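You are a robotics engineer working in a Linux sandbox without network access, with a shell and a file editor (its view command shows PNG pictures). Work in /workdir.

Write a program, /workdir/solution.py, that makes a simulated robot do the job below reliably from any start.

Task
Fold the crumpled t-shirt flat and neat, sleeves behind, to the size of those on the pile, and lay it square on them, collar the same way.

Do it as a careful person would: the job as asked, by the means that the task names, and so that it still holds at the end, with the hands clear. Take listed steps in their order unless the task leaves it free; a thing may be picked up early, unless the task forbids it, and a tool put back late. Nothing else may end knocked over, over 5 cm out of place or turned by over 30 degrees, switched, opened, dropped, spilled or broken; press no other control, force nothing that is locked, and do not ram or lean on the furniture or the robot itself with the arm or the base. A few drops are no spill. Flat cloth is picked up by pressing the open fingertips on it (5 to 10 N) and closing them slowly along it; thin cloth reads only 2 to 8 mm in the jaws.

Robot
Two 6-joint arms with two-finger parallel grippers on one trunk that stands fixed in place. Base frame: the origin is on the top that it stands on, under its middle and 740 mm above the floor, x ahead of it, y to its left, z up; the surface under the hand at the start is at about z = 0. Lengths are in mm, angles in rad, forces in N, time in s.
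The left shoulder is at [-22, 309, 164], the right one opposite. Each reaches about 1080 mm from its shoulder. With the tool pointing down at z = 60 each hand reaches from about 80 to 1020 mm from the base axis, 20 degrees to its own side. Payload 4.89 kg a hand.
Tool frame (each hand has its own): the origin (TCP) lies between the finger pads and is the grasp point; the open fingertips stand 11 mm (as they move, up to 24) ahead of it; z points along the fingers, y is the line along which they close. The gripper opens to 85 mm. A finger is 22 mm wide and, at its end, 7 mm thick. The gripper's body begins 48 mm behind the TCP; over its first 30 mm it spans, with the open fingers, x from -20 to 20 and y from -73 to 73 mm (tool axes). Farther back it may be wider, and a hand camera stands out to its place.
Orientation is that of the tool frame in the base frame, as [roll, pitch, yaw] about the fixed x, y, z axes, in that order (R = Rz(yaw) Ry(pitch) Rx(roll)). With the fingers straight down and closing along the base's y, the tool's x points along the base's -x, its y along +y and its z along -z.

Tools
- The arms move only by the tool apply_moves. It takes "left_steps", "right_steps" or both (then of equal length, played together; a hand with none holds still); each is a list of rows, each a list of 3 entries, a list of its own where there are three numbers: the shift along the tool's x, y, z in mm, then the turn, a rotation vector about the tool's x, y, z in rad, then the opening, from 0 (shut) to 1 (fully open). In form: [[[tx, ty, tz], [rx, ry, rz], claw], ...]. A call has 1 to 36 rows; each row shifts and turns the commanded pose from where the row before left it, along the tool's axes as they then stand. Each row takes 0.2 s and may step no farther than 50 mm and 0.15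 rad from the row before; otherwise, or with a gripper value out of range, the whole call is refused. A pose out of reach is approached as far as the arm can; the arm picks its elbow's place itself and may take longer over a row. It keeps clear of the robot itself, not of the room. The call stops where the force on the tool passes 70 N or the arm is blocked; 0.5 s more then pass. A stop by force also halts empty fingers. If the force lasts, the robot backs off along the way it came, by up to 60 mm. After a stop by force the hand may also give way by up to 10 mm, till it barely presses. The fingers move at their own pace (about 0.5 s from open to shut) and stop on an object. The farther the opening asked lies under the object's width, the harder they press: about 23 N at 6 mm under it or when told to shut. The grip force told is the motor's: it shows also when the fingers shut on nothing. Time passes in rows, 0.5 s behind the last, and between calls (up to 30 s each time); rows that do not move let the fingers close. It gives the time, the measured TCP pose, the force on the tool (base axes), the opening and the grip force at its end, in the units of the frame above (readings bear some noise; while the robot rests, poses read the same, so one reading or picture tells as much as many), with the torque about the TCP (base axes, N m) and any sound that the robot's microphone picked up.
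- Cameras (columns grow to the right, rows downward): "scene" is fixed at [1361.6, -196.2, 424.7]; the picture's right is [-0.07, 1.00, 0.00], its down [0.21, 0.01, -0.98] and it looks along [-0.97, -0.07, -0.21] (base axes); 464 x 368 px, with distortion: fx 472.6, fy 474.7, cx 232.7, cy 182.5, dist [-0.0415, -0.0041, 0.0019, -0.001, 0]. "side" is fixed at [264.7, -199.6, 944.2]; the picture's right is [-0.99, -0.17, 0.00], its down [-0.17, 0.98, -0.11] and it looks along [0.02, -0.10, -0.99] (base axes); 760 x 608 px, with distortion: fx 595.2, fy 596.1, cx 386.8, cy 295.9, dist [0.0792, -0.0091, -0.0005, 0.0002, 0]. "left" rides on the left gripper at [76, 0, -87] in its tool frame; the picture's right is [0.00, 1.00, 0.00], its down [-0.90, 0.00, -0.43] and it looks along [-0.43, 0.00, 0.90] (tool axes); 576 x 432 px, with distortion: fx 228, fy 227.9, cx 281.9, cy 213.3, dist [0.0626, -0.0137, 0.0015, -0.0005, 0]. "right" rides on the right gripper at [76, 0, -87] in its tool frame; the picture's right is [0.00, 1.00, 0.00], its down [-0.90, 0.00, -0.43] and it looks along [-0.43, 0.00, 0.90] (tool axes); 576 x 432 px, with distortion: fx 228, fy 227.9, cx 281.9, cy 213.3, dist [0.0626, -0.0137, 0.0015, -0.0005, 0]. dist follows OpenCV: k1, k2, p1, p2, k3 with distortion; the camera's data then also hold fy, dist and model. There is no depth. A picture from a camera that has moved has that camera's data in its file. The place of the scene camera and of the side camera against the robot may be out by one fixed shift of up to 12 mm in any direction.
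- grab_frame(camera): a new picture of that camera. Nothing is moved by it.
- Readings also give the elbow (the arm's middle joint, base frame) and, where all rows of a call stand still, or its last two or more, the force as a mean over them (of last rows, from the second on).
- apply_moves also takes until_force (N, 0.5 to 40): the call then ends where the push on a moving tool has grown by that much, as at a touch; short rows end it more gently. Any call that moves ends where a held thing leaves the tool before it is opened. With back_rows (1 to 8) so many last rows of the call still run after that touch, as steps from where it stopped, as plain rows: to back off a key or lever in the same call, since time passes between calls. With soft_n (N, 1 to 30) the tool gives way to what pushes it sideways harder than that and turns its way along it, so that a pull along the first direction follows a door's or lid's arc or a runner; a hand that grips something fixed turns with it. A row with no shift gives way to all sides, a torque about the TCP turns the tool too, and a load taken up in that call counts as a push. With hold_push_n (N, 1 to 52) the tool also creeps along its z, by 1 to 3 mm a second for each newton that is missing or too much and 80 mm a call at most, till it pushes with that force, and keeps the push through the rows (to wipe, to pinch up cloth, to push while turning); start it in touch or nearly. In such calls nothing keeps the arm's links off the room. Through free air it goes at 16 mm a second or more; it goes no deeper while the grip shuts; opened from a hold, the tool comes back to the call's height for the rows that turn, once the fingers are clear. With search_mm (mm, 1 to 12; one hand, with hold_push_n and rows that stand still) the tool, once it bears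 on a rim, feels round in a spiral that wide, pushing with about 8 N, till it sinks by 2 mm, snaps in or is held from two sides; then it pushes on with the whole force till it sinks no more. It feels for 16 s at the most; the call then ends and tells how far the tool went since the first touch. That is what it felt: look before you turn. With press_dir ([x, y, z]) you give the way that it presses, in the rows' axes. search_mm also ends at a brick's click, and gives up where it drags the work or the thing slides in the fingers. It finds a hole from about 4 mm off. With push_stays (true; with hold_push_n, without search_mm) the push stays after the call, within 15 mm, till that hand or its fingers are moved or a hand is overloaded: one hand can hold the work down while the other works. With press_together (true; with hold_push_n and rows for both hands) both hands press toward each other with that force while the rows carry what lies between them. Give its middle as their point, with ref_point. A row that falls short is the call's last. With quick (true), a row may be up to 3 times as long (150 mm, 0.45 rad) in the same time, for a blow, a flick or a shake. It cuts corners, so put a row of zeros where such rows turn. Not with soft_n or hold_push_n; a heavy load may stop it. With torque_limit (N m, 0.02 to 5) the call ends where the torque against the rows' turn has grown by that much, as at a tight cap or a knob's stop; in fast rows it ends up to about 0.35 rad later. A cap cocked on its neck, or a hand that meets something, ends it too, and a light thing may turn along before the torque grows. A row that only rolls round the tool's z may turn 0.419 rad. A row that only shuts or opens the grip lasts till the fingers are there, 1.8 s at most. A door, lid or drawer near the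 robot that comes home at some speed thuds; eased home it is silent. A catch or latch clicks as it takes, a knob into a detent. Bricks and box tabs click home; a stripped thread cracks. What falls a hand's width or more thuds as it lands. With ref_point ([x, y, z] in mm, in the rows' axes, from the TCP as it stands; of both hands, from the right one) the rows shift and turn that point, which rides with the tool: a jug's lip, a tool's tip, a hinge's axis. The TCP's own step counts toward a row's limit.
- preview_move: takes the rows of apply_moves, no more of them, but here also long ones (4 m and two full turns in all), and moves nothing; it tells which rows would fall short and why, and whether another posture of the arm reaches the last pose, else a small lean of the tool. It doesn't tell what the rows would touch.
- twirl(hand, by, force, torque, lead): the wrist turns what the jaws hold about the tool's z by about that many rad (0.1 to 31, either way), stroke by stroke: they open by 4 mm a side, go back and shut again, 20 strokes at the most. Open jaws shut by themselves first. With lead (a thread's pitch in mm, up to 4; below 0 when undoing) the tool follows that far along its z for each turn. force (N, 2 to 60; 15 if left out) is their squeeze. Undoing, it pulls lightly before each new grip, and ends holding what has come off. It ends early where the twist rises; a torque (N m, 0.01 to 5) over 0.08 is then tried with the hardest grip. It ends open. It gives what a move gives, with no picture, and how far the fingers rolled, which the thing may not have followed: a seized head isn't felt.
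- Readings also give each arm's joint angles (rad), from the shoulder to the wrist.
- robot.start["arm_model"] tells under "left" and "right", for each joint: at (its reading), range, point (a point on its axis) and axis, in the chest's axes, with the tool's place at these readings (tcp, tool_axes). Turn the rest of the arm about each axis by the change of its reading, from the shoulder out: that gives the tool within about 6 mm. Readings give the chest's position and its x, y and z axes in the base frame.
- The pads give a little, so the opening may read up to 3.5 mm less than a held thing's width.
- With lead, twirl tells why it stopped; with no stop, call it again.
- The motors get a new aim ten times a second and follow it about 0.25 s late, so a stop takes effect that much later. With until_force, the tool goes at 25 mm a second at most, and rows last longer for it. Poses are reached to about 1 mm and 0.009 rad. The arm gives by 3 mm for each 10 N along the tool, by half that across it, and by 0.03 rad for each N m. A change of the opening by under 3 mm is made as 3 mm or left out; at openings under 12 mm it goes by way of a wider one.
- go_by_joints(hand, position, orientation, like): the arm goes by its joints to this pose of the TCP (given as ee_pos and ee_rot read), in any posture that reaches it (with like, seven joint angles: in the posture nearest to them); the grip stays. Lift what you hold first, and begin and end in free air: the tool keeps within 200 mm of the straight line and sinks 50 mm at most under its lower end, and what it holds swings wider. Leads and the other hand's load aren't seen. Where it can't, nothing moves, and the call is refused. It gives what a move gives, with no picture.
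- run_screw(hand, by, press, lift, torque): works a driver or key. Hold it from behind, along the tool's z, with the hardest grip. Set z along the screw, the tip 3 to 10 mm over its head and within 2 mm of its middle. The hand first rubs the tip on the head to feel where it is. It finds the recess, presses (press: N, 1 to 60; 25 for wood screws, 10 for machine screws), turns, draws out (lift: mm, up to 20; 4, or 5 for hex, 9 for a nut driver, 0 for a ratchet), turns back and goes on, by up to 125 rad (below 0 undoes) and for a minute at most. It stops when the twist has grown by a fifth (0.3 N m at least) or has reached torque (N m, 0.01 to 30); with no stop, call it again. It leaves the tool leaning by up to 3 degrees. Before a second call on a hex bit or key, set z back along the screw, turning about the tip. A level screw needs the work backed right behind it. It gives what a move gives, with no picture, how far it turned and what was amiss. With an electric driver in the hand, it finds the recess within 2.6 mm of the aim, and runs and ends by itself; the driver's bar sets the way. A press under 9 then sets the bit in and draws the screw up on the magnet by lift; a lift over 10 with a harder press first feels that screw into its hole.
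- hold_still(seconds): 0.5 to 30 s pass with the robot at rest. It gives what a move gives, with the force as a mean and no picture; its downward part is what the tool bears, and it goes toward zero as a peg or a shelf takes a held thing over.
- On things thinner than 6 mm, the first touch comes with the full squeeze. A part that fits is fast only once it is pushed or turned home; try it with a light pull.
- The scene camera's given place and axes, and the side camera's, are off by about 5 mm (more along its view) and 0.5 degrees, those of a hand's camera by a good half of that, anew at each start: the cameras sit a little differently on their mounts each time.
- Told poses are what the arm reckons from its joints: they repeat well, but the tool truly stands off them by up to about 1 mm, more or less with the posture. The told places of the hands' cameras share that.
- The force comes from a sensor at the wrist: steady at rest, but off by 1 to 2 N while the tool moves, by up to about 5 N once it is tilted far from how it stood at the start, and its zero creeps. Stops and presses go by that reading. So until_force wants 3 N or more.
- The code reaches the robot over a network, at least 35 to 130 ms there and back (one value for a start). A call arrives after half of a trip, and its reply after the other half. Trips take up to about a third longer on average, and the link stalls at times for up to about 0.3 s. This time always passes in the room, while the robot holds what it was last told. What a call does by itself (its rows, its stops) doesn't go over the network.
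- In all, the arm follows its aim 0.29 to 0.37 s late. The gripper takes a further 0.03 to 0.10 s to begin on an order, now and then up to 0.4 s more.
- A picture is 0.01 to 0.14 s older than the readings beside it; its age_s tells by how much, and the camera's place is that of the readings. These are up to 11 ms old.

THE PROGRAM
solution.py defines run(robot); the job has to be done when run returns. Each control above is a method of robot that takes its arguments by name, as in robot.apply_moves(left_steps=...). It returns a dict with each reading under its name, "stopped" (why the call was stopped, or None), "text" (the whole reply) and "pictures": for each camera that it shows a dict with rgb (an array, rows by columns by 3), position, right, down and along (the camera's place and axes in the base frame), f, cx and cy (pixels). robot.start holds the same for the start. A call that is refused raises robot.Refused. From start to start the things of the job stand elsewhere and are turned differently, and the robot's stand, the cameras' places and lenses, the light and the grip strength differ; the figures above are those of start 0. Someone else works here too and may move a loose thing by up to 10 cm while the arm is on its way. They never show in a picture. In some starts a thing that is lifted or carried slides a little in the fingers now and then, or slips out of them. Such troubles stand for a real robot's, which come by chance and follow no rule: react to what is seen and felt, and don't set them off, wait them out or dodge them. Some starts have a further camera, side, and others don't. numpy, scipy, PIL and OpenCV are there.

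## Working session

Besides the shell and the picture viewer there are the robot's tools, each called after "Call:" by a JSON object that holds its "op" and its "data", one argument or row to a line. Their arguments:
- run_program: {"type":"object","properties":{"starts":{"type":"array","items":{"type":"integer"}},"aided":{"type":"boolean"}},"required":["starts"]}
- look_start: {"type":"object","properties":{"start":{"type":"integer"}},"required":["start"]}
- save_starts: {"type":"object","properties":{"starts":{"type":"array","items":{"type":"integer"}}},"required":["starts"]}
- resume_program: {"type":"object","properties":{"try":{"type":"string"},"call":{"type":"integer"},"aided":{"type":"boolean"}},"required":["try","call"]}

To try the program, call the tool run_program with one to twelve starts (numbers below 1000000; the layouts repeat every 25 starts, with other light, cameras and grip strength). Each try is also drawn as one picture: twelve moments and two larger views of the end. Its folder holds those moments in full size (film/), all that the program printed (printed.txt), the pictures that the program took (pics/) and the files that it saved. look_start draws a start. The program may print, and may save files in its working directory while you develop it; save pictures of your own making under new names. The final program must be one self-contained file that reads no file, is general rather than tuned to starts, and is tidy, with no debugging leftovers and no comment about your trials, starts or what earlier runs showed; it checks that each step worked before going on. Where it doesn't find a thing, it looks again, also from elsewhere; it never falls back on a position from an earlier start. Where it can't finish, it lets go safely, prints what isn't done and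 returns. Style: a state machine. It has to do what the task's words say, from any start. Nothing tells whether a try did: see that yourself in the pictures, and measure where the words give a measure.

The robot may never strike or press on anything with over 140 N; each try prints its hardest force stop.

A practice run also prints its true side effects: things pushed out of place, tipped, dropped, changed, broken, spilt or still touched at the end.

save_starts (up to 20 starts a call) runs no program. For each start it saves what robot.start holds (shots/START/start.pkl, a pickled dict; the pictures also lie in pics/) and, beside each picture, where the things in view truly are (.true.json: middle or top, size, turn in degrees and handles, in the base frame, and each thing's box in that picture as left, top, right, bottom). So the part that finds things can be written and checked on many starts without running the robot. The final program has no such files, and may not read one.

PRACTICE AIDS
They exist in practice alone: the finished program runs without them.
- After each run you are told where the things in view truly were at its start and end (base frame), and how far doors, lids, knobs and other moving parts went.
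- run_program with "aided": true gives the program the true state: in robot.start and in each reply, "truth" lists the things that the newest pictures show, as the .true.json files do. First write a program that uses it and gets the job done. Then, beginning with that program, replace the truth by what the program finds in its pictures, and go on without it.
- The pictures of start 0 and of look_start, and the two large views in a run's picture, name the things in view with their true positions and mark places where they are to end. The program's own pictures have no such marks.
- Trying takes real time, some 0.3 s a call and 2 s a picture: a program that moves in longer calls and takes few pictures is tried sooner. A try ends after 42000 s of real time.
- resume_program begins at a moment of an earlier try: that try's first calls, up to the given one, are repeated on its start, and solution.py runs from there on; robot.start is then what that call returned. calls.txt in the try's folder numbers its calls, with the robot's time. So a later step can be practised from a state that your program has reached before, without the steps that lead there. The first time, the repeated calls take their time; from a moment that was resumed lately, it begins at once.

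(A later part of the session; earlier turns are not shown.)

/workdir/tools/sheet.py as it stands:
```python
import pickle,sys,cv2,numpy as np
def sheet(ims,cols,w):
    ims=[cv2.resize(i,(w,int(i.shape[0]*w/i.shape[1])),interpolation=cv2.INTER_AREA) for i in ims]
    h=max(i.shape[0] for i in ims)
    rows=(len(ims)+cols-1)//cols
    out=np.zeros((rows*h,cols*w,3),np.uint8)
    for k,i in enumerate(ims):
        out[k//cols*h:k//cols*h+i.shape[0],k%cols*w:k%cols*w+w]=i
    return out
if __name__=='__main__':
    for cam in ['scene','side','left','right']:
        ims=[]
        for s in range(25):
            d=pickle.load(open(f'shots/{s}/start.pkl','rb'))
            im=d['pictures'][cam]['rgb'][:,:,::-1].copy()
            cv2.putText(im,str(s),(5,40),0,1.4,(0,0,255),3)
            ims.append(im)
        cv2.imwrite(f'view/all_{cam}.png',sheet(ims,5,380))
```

```bash
cd /workdir; sed -n '/def take_shoulders/,$p' src/job_P2.py; echo ------; sed -n '/def take_shoulders/,$p' src/job_T.py; ls runs; cat tools/z.py tools/fin.py tools/vs.py tools/show.py tools/lib.py
```

```text
    def take_shoulders(self):
        """Checks the long strip that the shirt now is, and pinches its two shoulders."""
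        self.sight = self.see_shirt(self.views(self.LOOKOUT), 8.0)
        self.strip = strip = Packet(self.sight, collar=self.lay.crease.along)
        if not self.strip_is_neat():
            self.held = self.lay.crease.world(self.lay.held), self.lay.points
            return self.survey
        self.measure_pile()
        self.go(self.LOOKOUT)
        spots = [strip.shoulder(way, self.GRIP_IN) + [self.GRIP_DOWN, 0] for way in (1, -1)]
        near, far = strip.frame.world(spots)
        self.shoulders = Frame((near + far) / 2, (near - far)[::-1] * [-1, 1])
        self.half_span, self.below_collar = dist(near, far) / 2, float(np.mean(spots, axis=0)[0])
        if not self.pinch(dict(zip(HANDS, self.pair(self.shoulders, 0, 30)))):
            self.let_go()
            return self.take_shoulders
        return self.stack

    def strip_is_neat(self):
        strip = self.strip
        return abs(strip.width - self.pile.width + self.TAPER) < 25 and strip.bulge < 25 and abs(strip.length - Outline.LENGTH) < 35

    def pile_side(self):
        return self.pile.frame.world([(a, self.pile.width / 2) for a in (0, self.pile.length)])[:, 1].min()

    def pair(self, frame, a, z, lean=(0.0, 0.0)):
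        """Poses for both hands on a line across some axes, which point the way that the held cloth trails."""
        along = wrap(heading(frame.along) + 2.0) - 2.0
        return [arm.at([*frame.world([a, way * self.half_span])[0], z], along + roll, prefer=prefer)
                for arm, way, roll, prefer in zip((self.left, self.right), (1, -1), (QUARTER, 3 * QUARTER), np.broadcast_to(lean, (2, 2)))]

    def over_pile(self, a, height, lean=(0.0, 0.0)):
        """The pair of poses so far from the pile's collar end and so high over its top."""
        return self.pair(Frame(self.pile.frame.origin, -self.pile.frame.along), -a, self.pile_top + height, lean)

    def sweep(self, pairs, pace):
        self.rig.move(dict(zip(HANDS, zip(*pairs))), pace=pace)

    def stack(self):
        """Lifts the strip, drags its hem half onto the pile and lays the other half back over it, collar last."""
        length, start = self.pile.length, self.shoulders
        hang = Outline.LENGTH - self.below_collar + 35
        hem = 2 * length + self.LOOP - Outline.LENGTH
        first = self.pair(Frame(start.origin + [35, 10], start.along), 0, 150)
        self.half_span += 4
        upright = [(-0.3, 0.35), (0.0, 0.0)]
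        self.sweep([first, self.pair(Frame(start.origin + [90, 20], start.along + [-0.15, 0]), 0, 380),
                    self.pair(Frame((370, self.pile_side() - 80), start.along - self.pile.frame.along), 0, self.pile_top + hang + 25),
                    self.over_pile(hem - 25, hang + 25, upright), self.over_pile(hem - 20, hang - 5, upright),
                    self.over_pile(hem + 70, hang - 50, upright), self.over_pile(hem + 225, hang - 125),
                    self.over_pile(hem + self.TRAIL, self.DRAG_HEIGHT)], [45, 70, 60, 40, 25, 30, 35, 30])
        self.hanging()
        radius = length - self.below_collar - 6
        arc = [(t, radius * (1 - 0.08 * math.sin(2 * t))) for t in np.linspace(0, QUARTER, 7)]
        self.sweep([self.over_pile(length - r * math.sin(t), 38 + r * math.cos(t), (0, 0.2 * t / QUARTER)) for t, r in arc], 35)
        self.let_go()
        return self.inspect

    def hanging(self):
        pass

    def inspect(self):
        middle = self.pile.frame.world([self.pile.length / 2, 0])[0]
        self.go({"left": [middle[0] + 20, middle[1] - 20, 530], "right": [470, -150, 330]})
        self.rig.picture("left")
        return None

    def recover(self):
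        """After a slip or a stop: whatever is still held goes back on the table."""
        self.held, self.flap_on_top = None, False
        holders = [arm for arm in (self.left, self.right) if arm.holding]
        if len(holders) == 2:
            self.let_go(["left"])
        elif len(holders) == 0:
            self.let_go()
            return self.survey
        else:
            self.let_go([hand for hand in HANDS if not self.rig[hand].holding])
        if self.right.holding:
            self.go({"left": self.ASIDE["left"]})
            return self.lay_rope
        self.go({"right": self.ASIDE["right"]})
        left = self.left
        self.rig.move({"left": [left.at([*left.pose[:2], max(left.pose[2], 420)]), left.at([400, -20, 780]), left.at([380, -330, 130])]}, pace=60)
        self.let_go()
        return self.survey
------
    def take_shoulders(self):
        """Checks the long strip that the shirt now is, and pinches its two shoulders."""
        self.sight = self.see_shirt(self.views(self.LOOKOUT), 8.0)
        self.strip = strip = Packet(self.sight, collar=self.lay.crease.along)
        if not self.strip_is_neat():
            self.held = self.lay.crease.world(self.lay.held), self.lay.points
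            return self.survey
        self.half_span, self.rolls = strip.width / 2 - self.GRIP_IN, (-QUARTER, QUARTER)
        self.shoulder = Outline.top(strip.width / 2) + self.GRIP_DOWN
        if not self.pinch(dict(zip(HANDS, self.pair(strip.frame, self.shoulder, 30)))):
            self.let_go()
            return self.take_shoulders
        return self.fold_across

    def strip_is_neat(self):
        strip = self.strip
        return abs(strip.width - self.pile.width) < 20 and strip.bulge < 20 and abs(strip.length - Outline.LENGTH) < 35

    def pile_side(self):
        return self.pile.frame.world([(a, self.pile.width / 2) for a in (0, self.pile.length)])[:, 1].min()

    def pair(self, frame, a, z, lean=(0.0, 0.0)):
        """Poses for both hands on a line across some axes, which point the way that the held cloth trails."""
        along = wrap(heading(frame.along) + 2.0) - 2.0
        return [arm.at([*frame.world([a, way * self.half_span])[0], z], along + roll, prefer=prefer)
                for arm, way, roll, prefer in zip((self.left, self.right), (1, -1), self.rolls, np.broadcast_to(lean, (2, 2)))]

    def sweep(self, pairs, pace):
        self.rig.move(dict(zip(HANDS, zip(*pairs))), pace=pace)

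    def fold_across(self):
        """Draws the strip to the middle of the table, its hem trailing, and lays the upper half back over the lower."""
        turn = Frame((self.edge - 160, self.pile_side() - 15), (0, -1))
        first = self.pair(self.strip.frame, self.shoulder - 25, 130)
        self.half_span += 4
        self.sweep([first, self.pair(Frame(turn.origin + [25, 0], turn.along), 110, 400), self.pair(turn, 0, 445), self.pair(turn, 0, 345)], [35, 48, 30, 35])
        self.sight = self.see_shirt([self.rig.picture(hand) for hand in HANDS], 6.0)
        hem = self.sight.end(turn)
        axis = Frame(hem, hem - turn.origin)
        end = 2 * self.pile.length - (Outline.LENGTH - self.LOOP) - self.shoulder - 8
        radius = self.pile.length - self.shoulder
        self.sweep([self.pair(axis, end - radius + r * math.sin(t), 37 + r * math.cos(t), [(0, 0), (0, 0.2 * t)])
                    for t, r in ((t, radius * (1 - 0.08 * math.sin(2 * t))) for t in np.linspace(0, QUARTER, 7)[1:])], 40)
        self.hanging()
        self.let_go()
        self.hem = axis
        return self.take_fold

    def take_fold(self):
        """Checks the packet that the shirt now is, and pinches the two ends of its fold."""
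        middle = self.hem.world([-130, 0])[0]
        self.go({"left": [*middle, 450], "right": [450, middle[1] - 330, 330]})
        self.measure_pile()
        self.sight = self.see_shirt(self.views({"left": [middle[0] + 20, middle[1] + 70, 530]}), 12.0)
        self.packet = packet = Packet(self.sight, collar=self.hem.along)
        self.fold = Frame(packet.frame.world([packet.length, 0])[0], -packet.frame.along)
        self.half_span, self.rolls = packet.width / 2 - self.FOLD_SIDE, (QUARTER, 3 * QUARTER)
        a, b = self.fold.local(self.sight.rim).T
        ends = [np.median(a[(a < 60) & (np.abs(b - way * (self.half_span - 10)) < 12)]) for way in (1, -1)]
        poses = [self.pair(self.fold, end + self.FOLD_IN, 36)[k] for k, end in enumerate(ends)]
        if not self.pinch(dict(zip(HANDS, poses))):
            self.let_go()
            return self.take_fold
        return self.stack

    def stack(self):
        """Hangs the packet by its fold over the pile's collar end and lays it down, the fold last."""
        length, top = self.pile.length, self.pile_top
        pile = Frame(self.pile.frame.world([length, 0])[0], -self.pile.frame.along)
        hang = top + length + 25
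        first = self.pair(self.fold, -10, 130 + self.left.pose[2] - 30)
        between = Frame((self.fold.origin + pile.world([length / 2, 0])[0]) / 2, self.fold.along + 0.6 * pile.along)
        self.half_span += 3
        self.sweep([first, self.pair(between, 0, hang + 45), self.pair(pile, length - 100, hang + 45, [(-0.8, 0.1), (-0.8, 0)]),
                    self.pair(pile, length - 25, hang + 30, [(-1.0, 0.25), (-1.0, 0)])], [30, 48, 40, 20])
        self.hanging()
        self.sweep([self.pair(pile, length - 35, hang, [(-1.0, 0.25), (-1.0, 0)]), self.pair(pile, length - 98, hang - 62, [(-0.95, 0.2), (-0.95, 0)]),
                    self.pair(pile, 40, top + 100, (-0.6, 0)), self.pair(pile, -self.LAY_END, top + 42, (-0.5, 0))], [20, 25, 35, 20])
        self.hanging()
        self.let_go()
        self.sweep([self.pair(pile, -self.LAY_END - 35, top + 100, (-0.5, 0))], 30)
        return self.inspect

    def hanging(self):
        pass

    def inspect(self):
        middle = self.pile.frame.world([self.pile.length / 2, 0])[0]
        self.go({"left": [middle[0] + 20, middle[1] - 20, 530], "right": [470, -150, 330]})
        self.rig.picture("left")
        return None

    def recover(self):
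        """After a slip or a stop: whatever is still held goes back on the table."""
        self.held, self.flap_on_top = None, False
        holders = [arm for arm in (self.left, self.right) if arm.holding]
        if len(holders) == 2:
            self.let_go(["left"])
        elif len(holders) == 0:
            self.let_go()
            return self.survey
        else:
            self.let_go([hand for hand in HANDS if not self.rig[hand].holding])
        if self.right.holding:
            self.go({"left": self.ASIDE["left"]})
            return self.lay_rope
        self.go({"right": self.ASIDE["right"]})
        left = self.left
        self.rig.move({"left": [left.at([*left.pose[:2], max(left.pose[2], 420)]), left.at([400, -20, 780]), left.at([380, -330, 130])]}, pace=60)
        self.let_go()
        return self.survey
004_start0
005_start0
005_start1
005_start2
006_start0
007_start0
007_start1
007_start10
007_start11
007_start12
007_start2
007_start3
007_start4
007_start5
007_start6
007_start8
007_start9
008_start0
008_start1
008_start10
008_start11
008_start12
008_start2
008_start3
008_start4
008_start5
008_start6
008_start8
008_start9
009_start12
010_start8
011_start12
012_start12
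013_start12
014_start12
015_start12
016_start13
016_start14
016_start15
016_start16
016_start17
016_start18
016_start19
016_start20
016_start21
016_start22
016_start23
016_start24
017_start12
018_start12
import sys; sys.path.insert(0,'tools')
from lib import *
m=module(('core','see','job','dev')); d=pickle.load(open('shots/0/start.pkl','rb'))
def V(f):
    p=loadp(f); st={**d,**p['state']}; v=m.View(p,p['camera'],{h:m.Arm(h,st) for h in m.HANDS}); v.state=st; return v
def G(run,*ns): return [V(glob.glob(f'runs/{run}/p{n:03d}*')[0]) for n in ns]
def crop(f,box,scale):
    im=loadp(glob.glob(f)[0])['rgb'][box[1]:box[3],box[0]:box[2],::-1]; return cv2.resize(im,None,fx=scale,fy=scale,interpolation=cv2.INTER_CUBIC)
exec(open('tools/z.py').read())
def topview(run,n,z,py=298,box=(100,620,-320,480),s=2):
    v=G(run,n)[0]; p=m.Plan([v],z)
    t=[t for t in v.state.get('truth') or [] if 'neck' in t]; mk=[]
    if t:
        t=t[0]; mk=[(k,c,(0,255,255)) for k,c in zip(['HR','HL','SL','SR','N'],t['own_corners']+[t['neck']])]
        mk.append(([c[:2] for c in t['corners']],(0,255,0)))
    mk.append((m.Frame((163,py),(1,0)).world(m.Outline(279,363).corners[:,::-1]),(0,128,255)))
    return cv2.resize(m.dev_top(p,mk,'',box=box),None,fx=s,fy=s,interpolation=cv2.INTER_CUBIC)
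import sys,glob,cv2,numpy as np
sys.path.insert(0,'/workdir/tools')
from sheet import sheet
run=sys.argv[1]; first=int(sys.argv[2]); cols=int(sys.argv[3]); rows=[]
for n in sys.argv[4:]:
    fs=sorted(glob.glob(f'/workdir/runs/{run}_start{n}/v*.jpg'))[first-1:first-1+cols]
    ims=[cv2.imread(f) for f in fs]
    ims=[np.vstack([im[:20,0:470],im[20:290,170:640]]) for im in ims]
    for im in ims: cv2.putText(im,n,(3,285),0,0.6,(0,0,255),2)
    ims+=[np.zeros((290,470,3),'u1')]*(cols-len(ims)); rows.append(np.hstack(ims))
cv2.imwrite('/workdir/view/a.png',np.vstack(rows))
import sys,glob,pickle,cv2,numpy as np
sys.path.insert(0,'/workdir/tools')
from sheet import sheet
def load(f):
    if f.endswith('.pkl'):
        p=pickle.load(open(f,'rb')); return (cv2.imdecode(p['png'],1) if 'png' in p else p['rgb'])[:,:,::-1].copy()
    return cv2.imread(f)
if __name__=='__main__':
    cols=int(sys.argv[1]); w=int(sys.argv[2]); ims=[]
    for f in sys.argv[3:]:
        im=load(f); im=cv2.resize(im,(w,int(im.shape[0]*w/im.shape[1])),interpolation=cv2.INTER_AREA if im.shape[1]>w else cv2.INTER_CUBIC)
        t=f.split('/'); cv2.putText(im,(t[1] if len(t)>2 else '')+' '+t[-1][:-4],(3,14),0,0.45,(0,0,255),1); ims.append(im)
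    cv2.imwrite('/workdir/view/a.png',sheet(ims,cols,w))
import sys,pickle,glob,cv2,re,types,time,numpy as np
sys.path.insert(0,'/workdir/tools')
from sheet import sheet
def module(parts=('core','see','job')):
    m=types.ModuleType('m'); exec(compile(''.join(open(f'/workdir/src/{p}.py').read() for p in parts),'/tmp/m.py','exec'),m.__dict__)
    open('/tmp/m.py','w').write(''.join(open(f'/workdir/src/{p}.py').read() for p in parts)); return m
def loadp(f):
    p=pickle.load(open(f,'rb'))
    if 'png' in p: p['rgb']=cv2.imdecode(p['png'],1)
    return p
def loadview(f,mod):
    p=loadp(f); st=p['state']
    arms={h:mod.Arm(h,st) for h in mod.HANDS}
    v=mod.View(p,p['camera'],arms); v.state=st; v.arms=arms
    return v
def top(plan,marks=(),scale=1.0,label='',box=(0,620,-900,250),gain=1.0,im=None):
    im=np.clip(plan.colour*[215,208,190]*gain,0,255).astype('u1') if im is None else im
    i0,i1=[int((x-plan.LOW[0])/2) for x in box[:2]]; j0,j1=[int((y-plan.LOW[1])/2) for y in box[2:]]
    im=im[i0:i1,j0:j1][::-1,::-1,::-1].copy()
    im=cv2.resize(im,None,fx=scale,fy=scale,interpolation=cv2.INTER_AREA if scale<1 else cv2.INTER_CUBIC)
    def px(p): return (int(((box[3]-p[1])/2-0.5)*scale),int(((box[1]-p[0])/2-0.5)*scale))
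    for x in range(-300,1000,100):
        for y in range(-1100,800,100): cv2.circle(im,px((x,y)),1,(0,0,255),-1)
        cv2.putText(im,str(x),(2,px((x,0))[1]+3),0,0.33,(0,200,255),1)
    for y in range(-1100,800,100): cv2.putText(im,str(y),(px((0,y))[0]-12,im.shape[0]-3),0,0.33,(0,200,255),1)
    for m in marks:
        if isinstance(m[0],str):
            c=m[2] if len(m)>2 else (0,255,255)
            cv2.circle(im,px(m[1]),3,c,1); cv2.putText(im,m[0],(px(m[1])[0]+4,px(m[1])[1]-3),0,0.4,c,1)
        else:
            cv2.polylines(im,[np.array([px(q) for q in m[0]])],True,m[1],1)
    cv2.putText(im,label,(30,14),0,0.5,(255,0,255),1)
    return im
def truthmarks(st):
    t=[t for t in (st.get('truth') or []) if 'neck' in t]
    if not t: return []
    return [(n,c) for n,c in zip(['HR','HL','SL','SR','N'],t[0]['own_corners']+[t[0]['neck']])]
def laymarks(m,lay):
    O=m.FLAT.corners; O=np.concatenate([np.linspace(a,b,20) for a,b in zip(O,np.roll(O,-1,0))])
    return [([lay.place(p) for p in O],(0,255,0))]
```

```bash
cd /workdir; python tools/vs.py 016 1 4 13 14 15 16 17; cat runs/016_start13/log.txt | cut -c1-190 | head -90
```

```text
Tue Dec 29 06:44:44 2026
layout 13 taper 24.0
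-- find_pile at call 0
#1 [    4] t=1.5 find_pile n=4  L[299 -80 560] w85.1 F[0.3 0.5 -0.7] R[330 -580 560] w85.1 F[0.1 0.3 -0.1] 
#2 pic 1 left find_pile ([[322, -151, 36], [205, -114, 38], [228, -207, 35], [364, -178, 43], [237, -310, 35]], 0.3)
#3 pic 2 right find_pile ([[322, -151, 36], [205, -114, 38], [228, -207, 35], [364, -178, 43], [237, -310, 35]], 0.3)
#4 [   14] t=3.9 find_pile n=7  L[402 281 130] w85.1 F[1.0 0.4 -0.5] R[330 -580 560] w85.1 F[0.1 0.3 0.1] 
#5 [   26] t=8.1 find_pile n=9  L[402 281 49] w85.1 F[0.8 0.5 -0.2] R[330 -580 560] w85.1 F[0.3 0.2 0.3] STOP stopped in row 7 (left hand): the force on the tool changed by as much as was as
#6 [   33] t=10.2 find_pile n=7  L[382 292 530] w85.1 F[0.6 0.4 -0.6] R[330 -580 560] w85.1 F[0.4 0.2 0.2] 
#7 pic 3 left find_pile ([[322, -151, 36], [205, -114, 38], [228, -207, 35], [364, -178, 43], [237, -310, 35]], 0.3)
   pile [[349. 294.]] 0.1 281 366 top 38.4 edge 545.0
-- survey at call 7
#8 [   41] t=13.1 survey n=5  L[301 -79 561] w85.1 F[0.4 0.4 -0.6] R[330 -579 560] w85.1 F[-0.2 -0.2 0.2] 
#9 pic 4 left survey ([[322, -151, 36], [205, -114, 38], [228, -207, 35], [364, -178, 43], [237, -310, 35]], 0.3)
#10 pic 5 right survey ([[322, -151, 36], [205, -114, 38], [228, -207, 35], [364, -178, 43], [237, -310, 35]], 0.3)
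   1 t=13.1 survey>draw_out
-- draw_out at call 10
#11 [   51] t=16.4 draw_out n=7  L[420 230 421] w85.1 F[0.0 -0.3 -0.1] R[234 6 299] w85.1 F[-0.2 -0.6 0.2] 
#12 [   79] t=18.6 draw_out n=7  L[420 230 421] w85.1 F[0.0 0.0 -0.2] R[234 6 30] w36.1 F[0.2 -0.4 2.5] 
#13 [  887] t=26.0 draw_out n=9 push L[420 230 421] w85.1 F[0.0 -0.3 -0.2] R[234 6 29] w6.4 F[1.5 -1.1 7.2] 
-- lay_rope at call 13
#14 [ 1261] t=30.0 lay_rope n=12  L[420 230 421] w85.1 F[0.2 -0.1 -0.1] R[409 -70 858] w3.1 F[-1.7 2.1 0.2] 
#15 [ 1628] t=34.1 lay_rope n=17  L[420 230 421] w85.1 F[0.0 -0.4 0.0] R[397 -760 129] w3.1 F[0.3 0.1 -0.1] 
-- take_tail at call 15
#16 [ 1772] t=35.6 take_tail n=4  L[299 -79 560] w85.1 F[0.0 0.6 -0.5] R[397 -761 129] w3.1 F[-0.1 0.5 -0.2] 
#17 pic 6 left take_tail ([[341, -463, 1], [355, -766, 2], [371, -449, 18], [370, -245, 1], [495, -293, 26]], 0.28)
#18 [ 2010] t=38.2 take_tail n=9  L[316 -258 31] w36.1 F[0.2 0.0 0.8] R[397 -761 129] w3.1 F[0.1 0.8 -0.2] 
#19 [ 2682] t=46.1 take_tail n=9 push L[316 -259 28] w7.3 F[0.6 0.8 7.8] R[397 -761 129] w3.1 F[0.0 0.5 -0.2] 
   2 t=46.1 take_tail>spread
-- spread at call 19
#20 [ 2908] t=49.0 spread n=10  L[600 -8 566] w6.7 F[0.1 -1.7 -1.8] R[599 -590 569] w3.1 F[-0.4 1.1 -1.0] 
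#21 [ 2970] t=50.0 spread n=1  L[599 15 566] w6.7 F[-0.5 -4.0 -1.4] R[598 -614 569] w3.1 F[-0.1 4.0 -0.7] 
#22 [ 3309] t=54.2 spread n=18  L[174 -48 34] w6.7 F[0.6 -1.1 1.0] R[172 -669 36] w3.1 F[0.6 1.8 0.5] 
#23 [ 3392] t=55.3 spread n=1  L[174 -47 33] w36.1 F[0.4 0.9 -0.2] R[172 -670 36] w36.4 F[-0.4 0.4 0.2] 
-- survey at call 23
#24 [ 3504] t=58.2 survey n=10  L[300 -78 556] w36.1 F[0.4 0.2 -0.1] R[328 -580 558] w36.4 F[-0.1 0.3 -0.2] 
#25 pic 7 left survey ([[553, -444, 13], [304, -756, 2], [515, -547, 9], [214, -65, 19], [388, -198, 2]], 0.52)
#26 pic 8 right survey ([[553, -444, 13], [304, -756, 2], [515, -547, 9], [214, -65, 19], [388, -198, 2]], 0.52)
   halves [[0.91, 60.0, 311.0], [0.8, 26.0, 286.0]]
   3 t=58.2 survey>take_side mis 0.23 lw False up True cr 270 340
-- take_side at call 26
#27 [ 3567] t=62.3 take_side n=13  L[445 -334 27] w36.1 F[0.6 0.3 0.6] R[272 -752 30] w36.4 F[-0.5 0.0 1.3] 
#28 [ 4403] t=70.4 take_side n=9 push L[446 -334 27] w5.3 F[1.8 -0.4 7.5] R[272 -753 28] w4.8 F[-0.9 1.2 6.5] 
-- spread at call 28
#29 [ 4648] t=74.0 spread n=10  L[599 -43 566] w4.8 F[0.1 -0.2 -2.0] R[600 -617 567] w2.0 F[-0.2 0.1 -0.2] 
#30 [ 4759] t=75.8 spread n=1  L[600 -18 566] w4.8 F[0.2 -1.0 -1.6] R[600 -641 567] w2.0 F[-0.3 1.3 -0.4] 
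#31 [ 4814] t=76.7 spread n=1  L[600 -10 566] w4.8 F[-0.6 -1.8 -1.1] R[601 -648 567] w2.0 F[0.2 2.5 -0.4] 
#32 [ 5194] t=81.8 spread n=18  L[174 -38 33] w4.8 F[1.4 -0.2 2.0] R[174 -670 35] w2.0 F[0.4 0.7 0.5] 
#33 [ 5297] t=83.8 spread n=1  L[174 -38 33] w35.6 F[1.0 0.2 0.4] R[174 -670 34] w36.1 F[0.1 -0.5 0.3] 
-- survey at call 33
#34 [ 5336] t=86.5 survey n=10  L[300 -79 556] w35.6 F[-0.1 0.8 0.1] R[330 -578 558] w36.1 F[-0.7 0.1 0.1] 
#35 pic 9 left survey ([[559, -600, -47], [203, -675, 2], [355, -161, 7], [578, -97, -111], [304, 7, 2]], 0.74)
#36 pic 10 right survey ([[559, -600, -47], [203, -675, 2], [355, -161, 7], [578, -97, -111], [304, 7, 2]], 0.74)
   halves [[-0.1, 166.0, 349.0], [-0.18, 187.0, 349.0]]
   4 t=86.5 survey>take_side mis 0.10 lw True up False cr 134 238
-- take_side at call 36
#37 [ 5346] t=89.1 take_side n=11  L[212 -48 260] w35.6 F[0.7 0.4 -0.1] R[253 -627 262] w36.1 F[-0.2 0.5 0.5] 
     text: left hand out of reach, approached as far as the arm can: row 6 (row 6: the arm would meet the other arm; short by 49.0 mm and 0.192 rad) | right hand out of reach, approached as 
#38 [ 5354] t=91.8 take_side n=9 push L[211 -48 246] w0.0 F[0.5 0.7 -0.1] R[253 -627 250] w0.0 F[-0.2 0.0 0.2] 
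#39 [ 5359] t=93.3 take_side n=5  L[218 -52 270] w40.9 F[0.1 0.4 -0.4] R[253 -625 274] w40.9 F[0.0 -0.5 -0.2] 
     text: right hand out of reach, approached as far as the arm can: row 4 (row 4: the arm would meet the other arm; short by 3.0 mm and 0.0 rad)
#40 [ 5367] t=96.0 take_side n=9 push L[218 -52 254] w0.0 F[0.7 0.1 -0.4] R[253 -625 260] w0.0 F[-0.2 -0.1 0.8] 
#41 [ 5372] t=97.7 take_side n=5  L[224 -56 257] w45.6 F[0.4 0.7 -0.3] R[254 -621 284] w45.6 F[0.3 0.0 -0.2] 
     text: right hand out of reach, approached as far as the arm can: row 5 (row 5: the arm would meet the other arm; short by 21.0 mm and 0.0 rad)
#42 [ 5380] t=100.4 take_side n=9 push L[224 -56 239] w0.0 F[0.2 0.3 0.0] R[254 -621 269] w0.0 F[-0.2 0.1 0.7] 
#43 [ 5383] t=101.6 take_side n=1  L[224 -56 239] w36.1 F[0.2 0.7 -0.2] R[254 -621 269] w36.1 F[0.1 0.2 0.6] 
-- survey at call 43
#44 [ 5391] t=104.2 survey n=9  L[301 -79 559] w36.1 F[0.6 0.7 -0.2] R[330 -579 559] w36.1 F[-0.4 -0.8 -0.1] 
#45 pic 11 left survey ([[559, -600, -47], [203, -675, 2], [355, -161, 7], [578, -97, -111], [304, 7, 2]], 0.74)
#46 pic 12 right survey ([[559, -600, -47], [203, -675, 2], [355, -161, 7], [578, -97, -111], [304, 7, 2]], 0.74)
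   halves [[-0.12, 160.0, 349.0], [-0.18, 187.0, 349.0]]
   5 t=104.2 survey>take_side mis 0.10 lw True up False cr 134 238
-- take_side at call 46
#47 [ 5400] t=106.7 take_side n=11  L[211 -48 264] w36.1 F[0.4 0.4 -0.2] R[253 -628 264] w36.1 F[0.2 -0.4 0.4] 
     text: left hand out of reach, approached as far as the arm can: row 6 (row 6: the arm would meet the other arm; short by 49.0 mm and 0.209 rad) | right hand out of reach, approached as 
#48 [ 5412] t=110.2 take_side n=9 push L[211 -48 244] w0.0 F[0.8 0.1 -0.1] R[253 -628 247] w0.0 F[0.2 -0.3 1.2] 
#49 [ 5417] t=111.7 take_side n=5  L[218 -52 268] w41.2 F[0.6 0.5 -0.7] R[253 -627 272] w40.9 F[0.4 -0.6 -0.1] 
     text: right hand out of reach, approached as far as the arm can: row 4 (row 4: the arm would meet the other arm; short by 5.0 mm and 0.0 rad)
#50 [ 5426] t=114.1 take_side n=9 push L[218 -52 252] w0.0 F[0.6 0.3 0.0] R[254 -628 258] w0.0 F[-0.1 0.0 0.5] 
#51 [ 5432] t=115.8 take_side n=5  L[224 -56 267] w45.6 F[0.4 0.3 0.3] R[253 -624 274] w45.9 F[-0.1 -0.2 0.6] 
     text: left hand out of reach, approached as far as the arm can: row 5 (row 5: the arm would meet the other arm; short by 12.0 mm and 0.0 rad) | right hand out of reach, approached as fa
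#52 [ 5441] t=118.6 take_side n=9 push L[224 -56 249] w0.0 F[0.4 -0.1 0.3] R[253 -624 257] w0.0 F[-0.2 -0.6 0.4] 
#53 [ 5445] t=119.7 take_side n=1  L[224 -56 249] w36.1 F[0.6 0.1 0.6] R[253 -624 257] w36.1 F[-0.2 -0.6 0.4] 
-- survey at call 53
#54 [ 5453] t=122.3 survey n=9  L[299 -81 560] w36.1 F[0.3 -0.2 -0.5] R[331 -580 559] w36.1 F[-0.1 -0.3 -0.3] 
#55 pic 13 left survey ([[559, -600, -47], [203, -675, 2], [355, -161, 7], [578, -97, -111], [304, 7, 2]], 0.74)
#56 pic 14 right survey ([[559, -600, -47], [203, -675, 2], [355, -161, 7], [578, -97, -111], [304, 7, 2]], 0.74)
   halves [[-0.1, 166.0, 348.0], [-0.18, 186.0, 348.0]]
   6 t=122.3 survey>take_side mis 0.10 lw True up False cr 131 240
-- take_side at call 56
```

View /workdir/view/a.png

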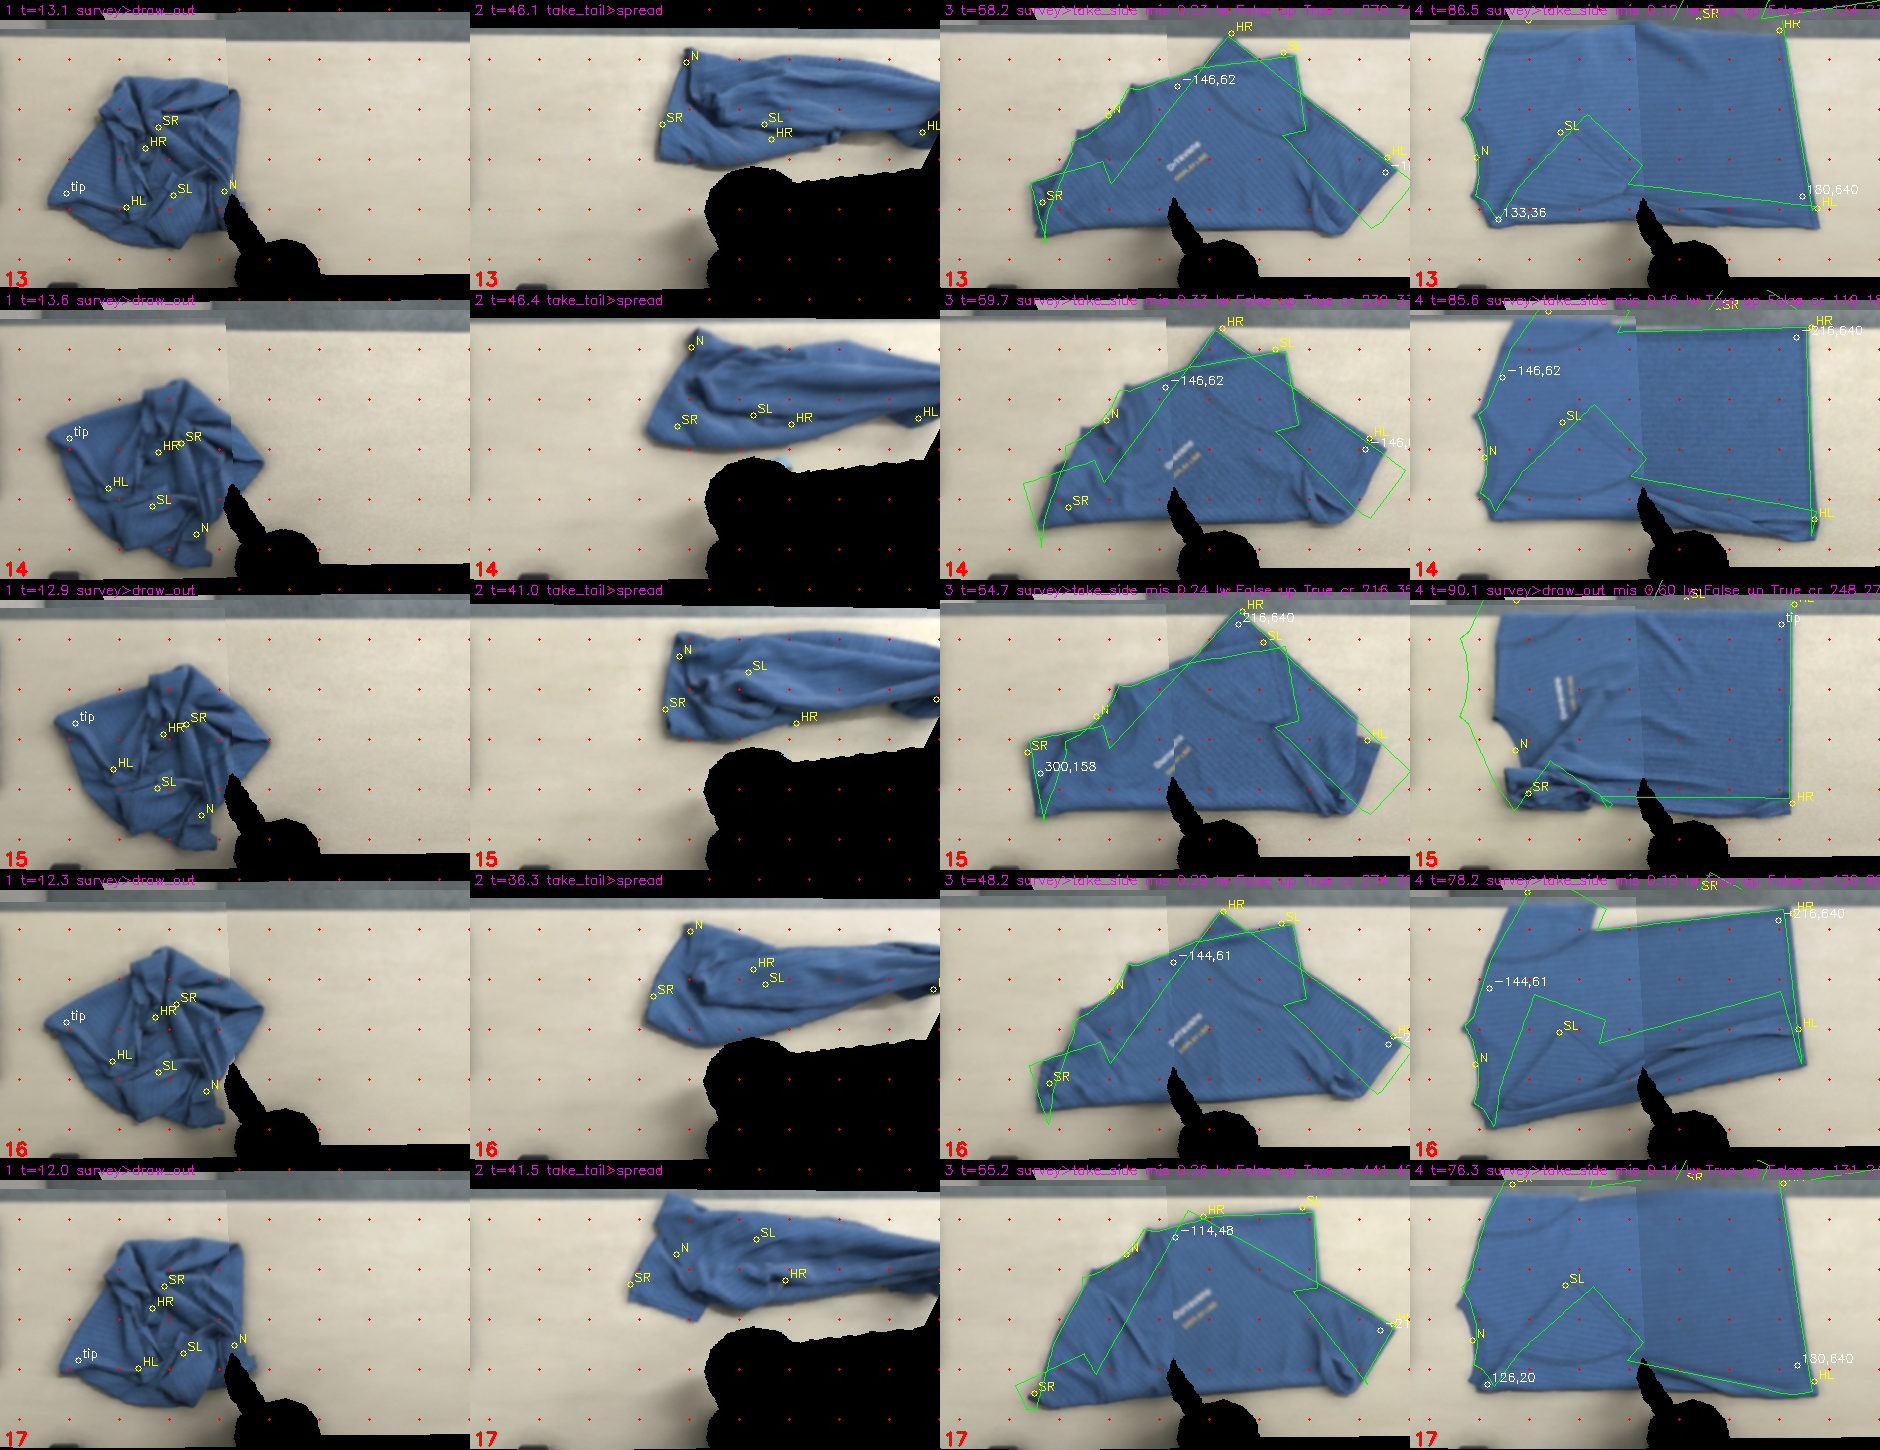

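```bash
cd /workdir; python tools/vs.py 016 3 4 18 19 20 21 22 23 24
```

```text
(no output)
```

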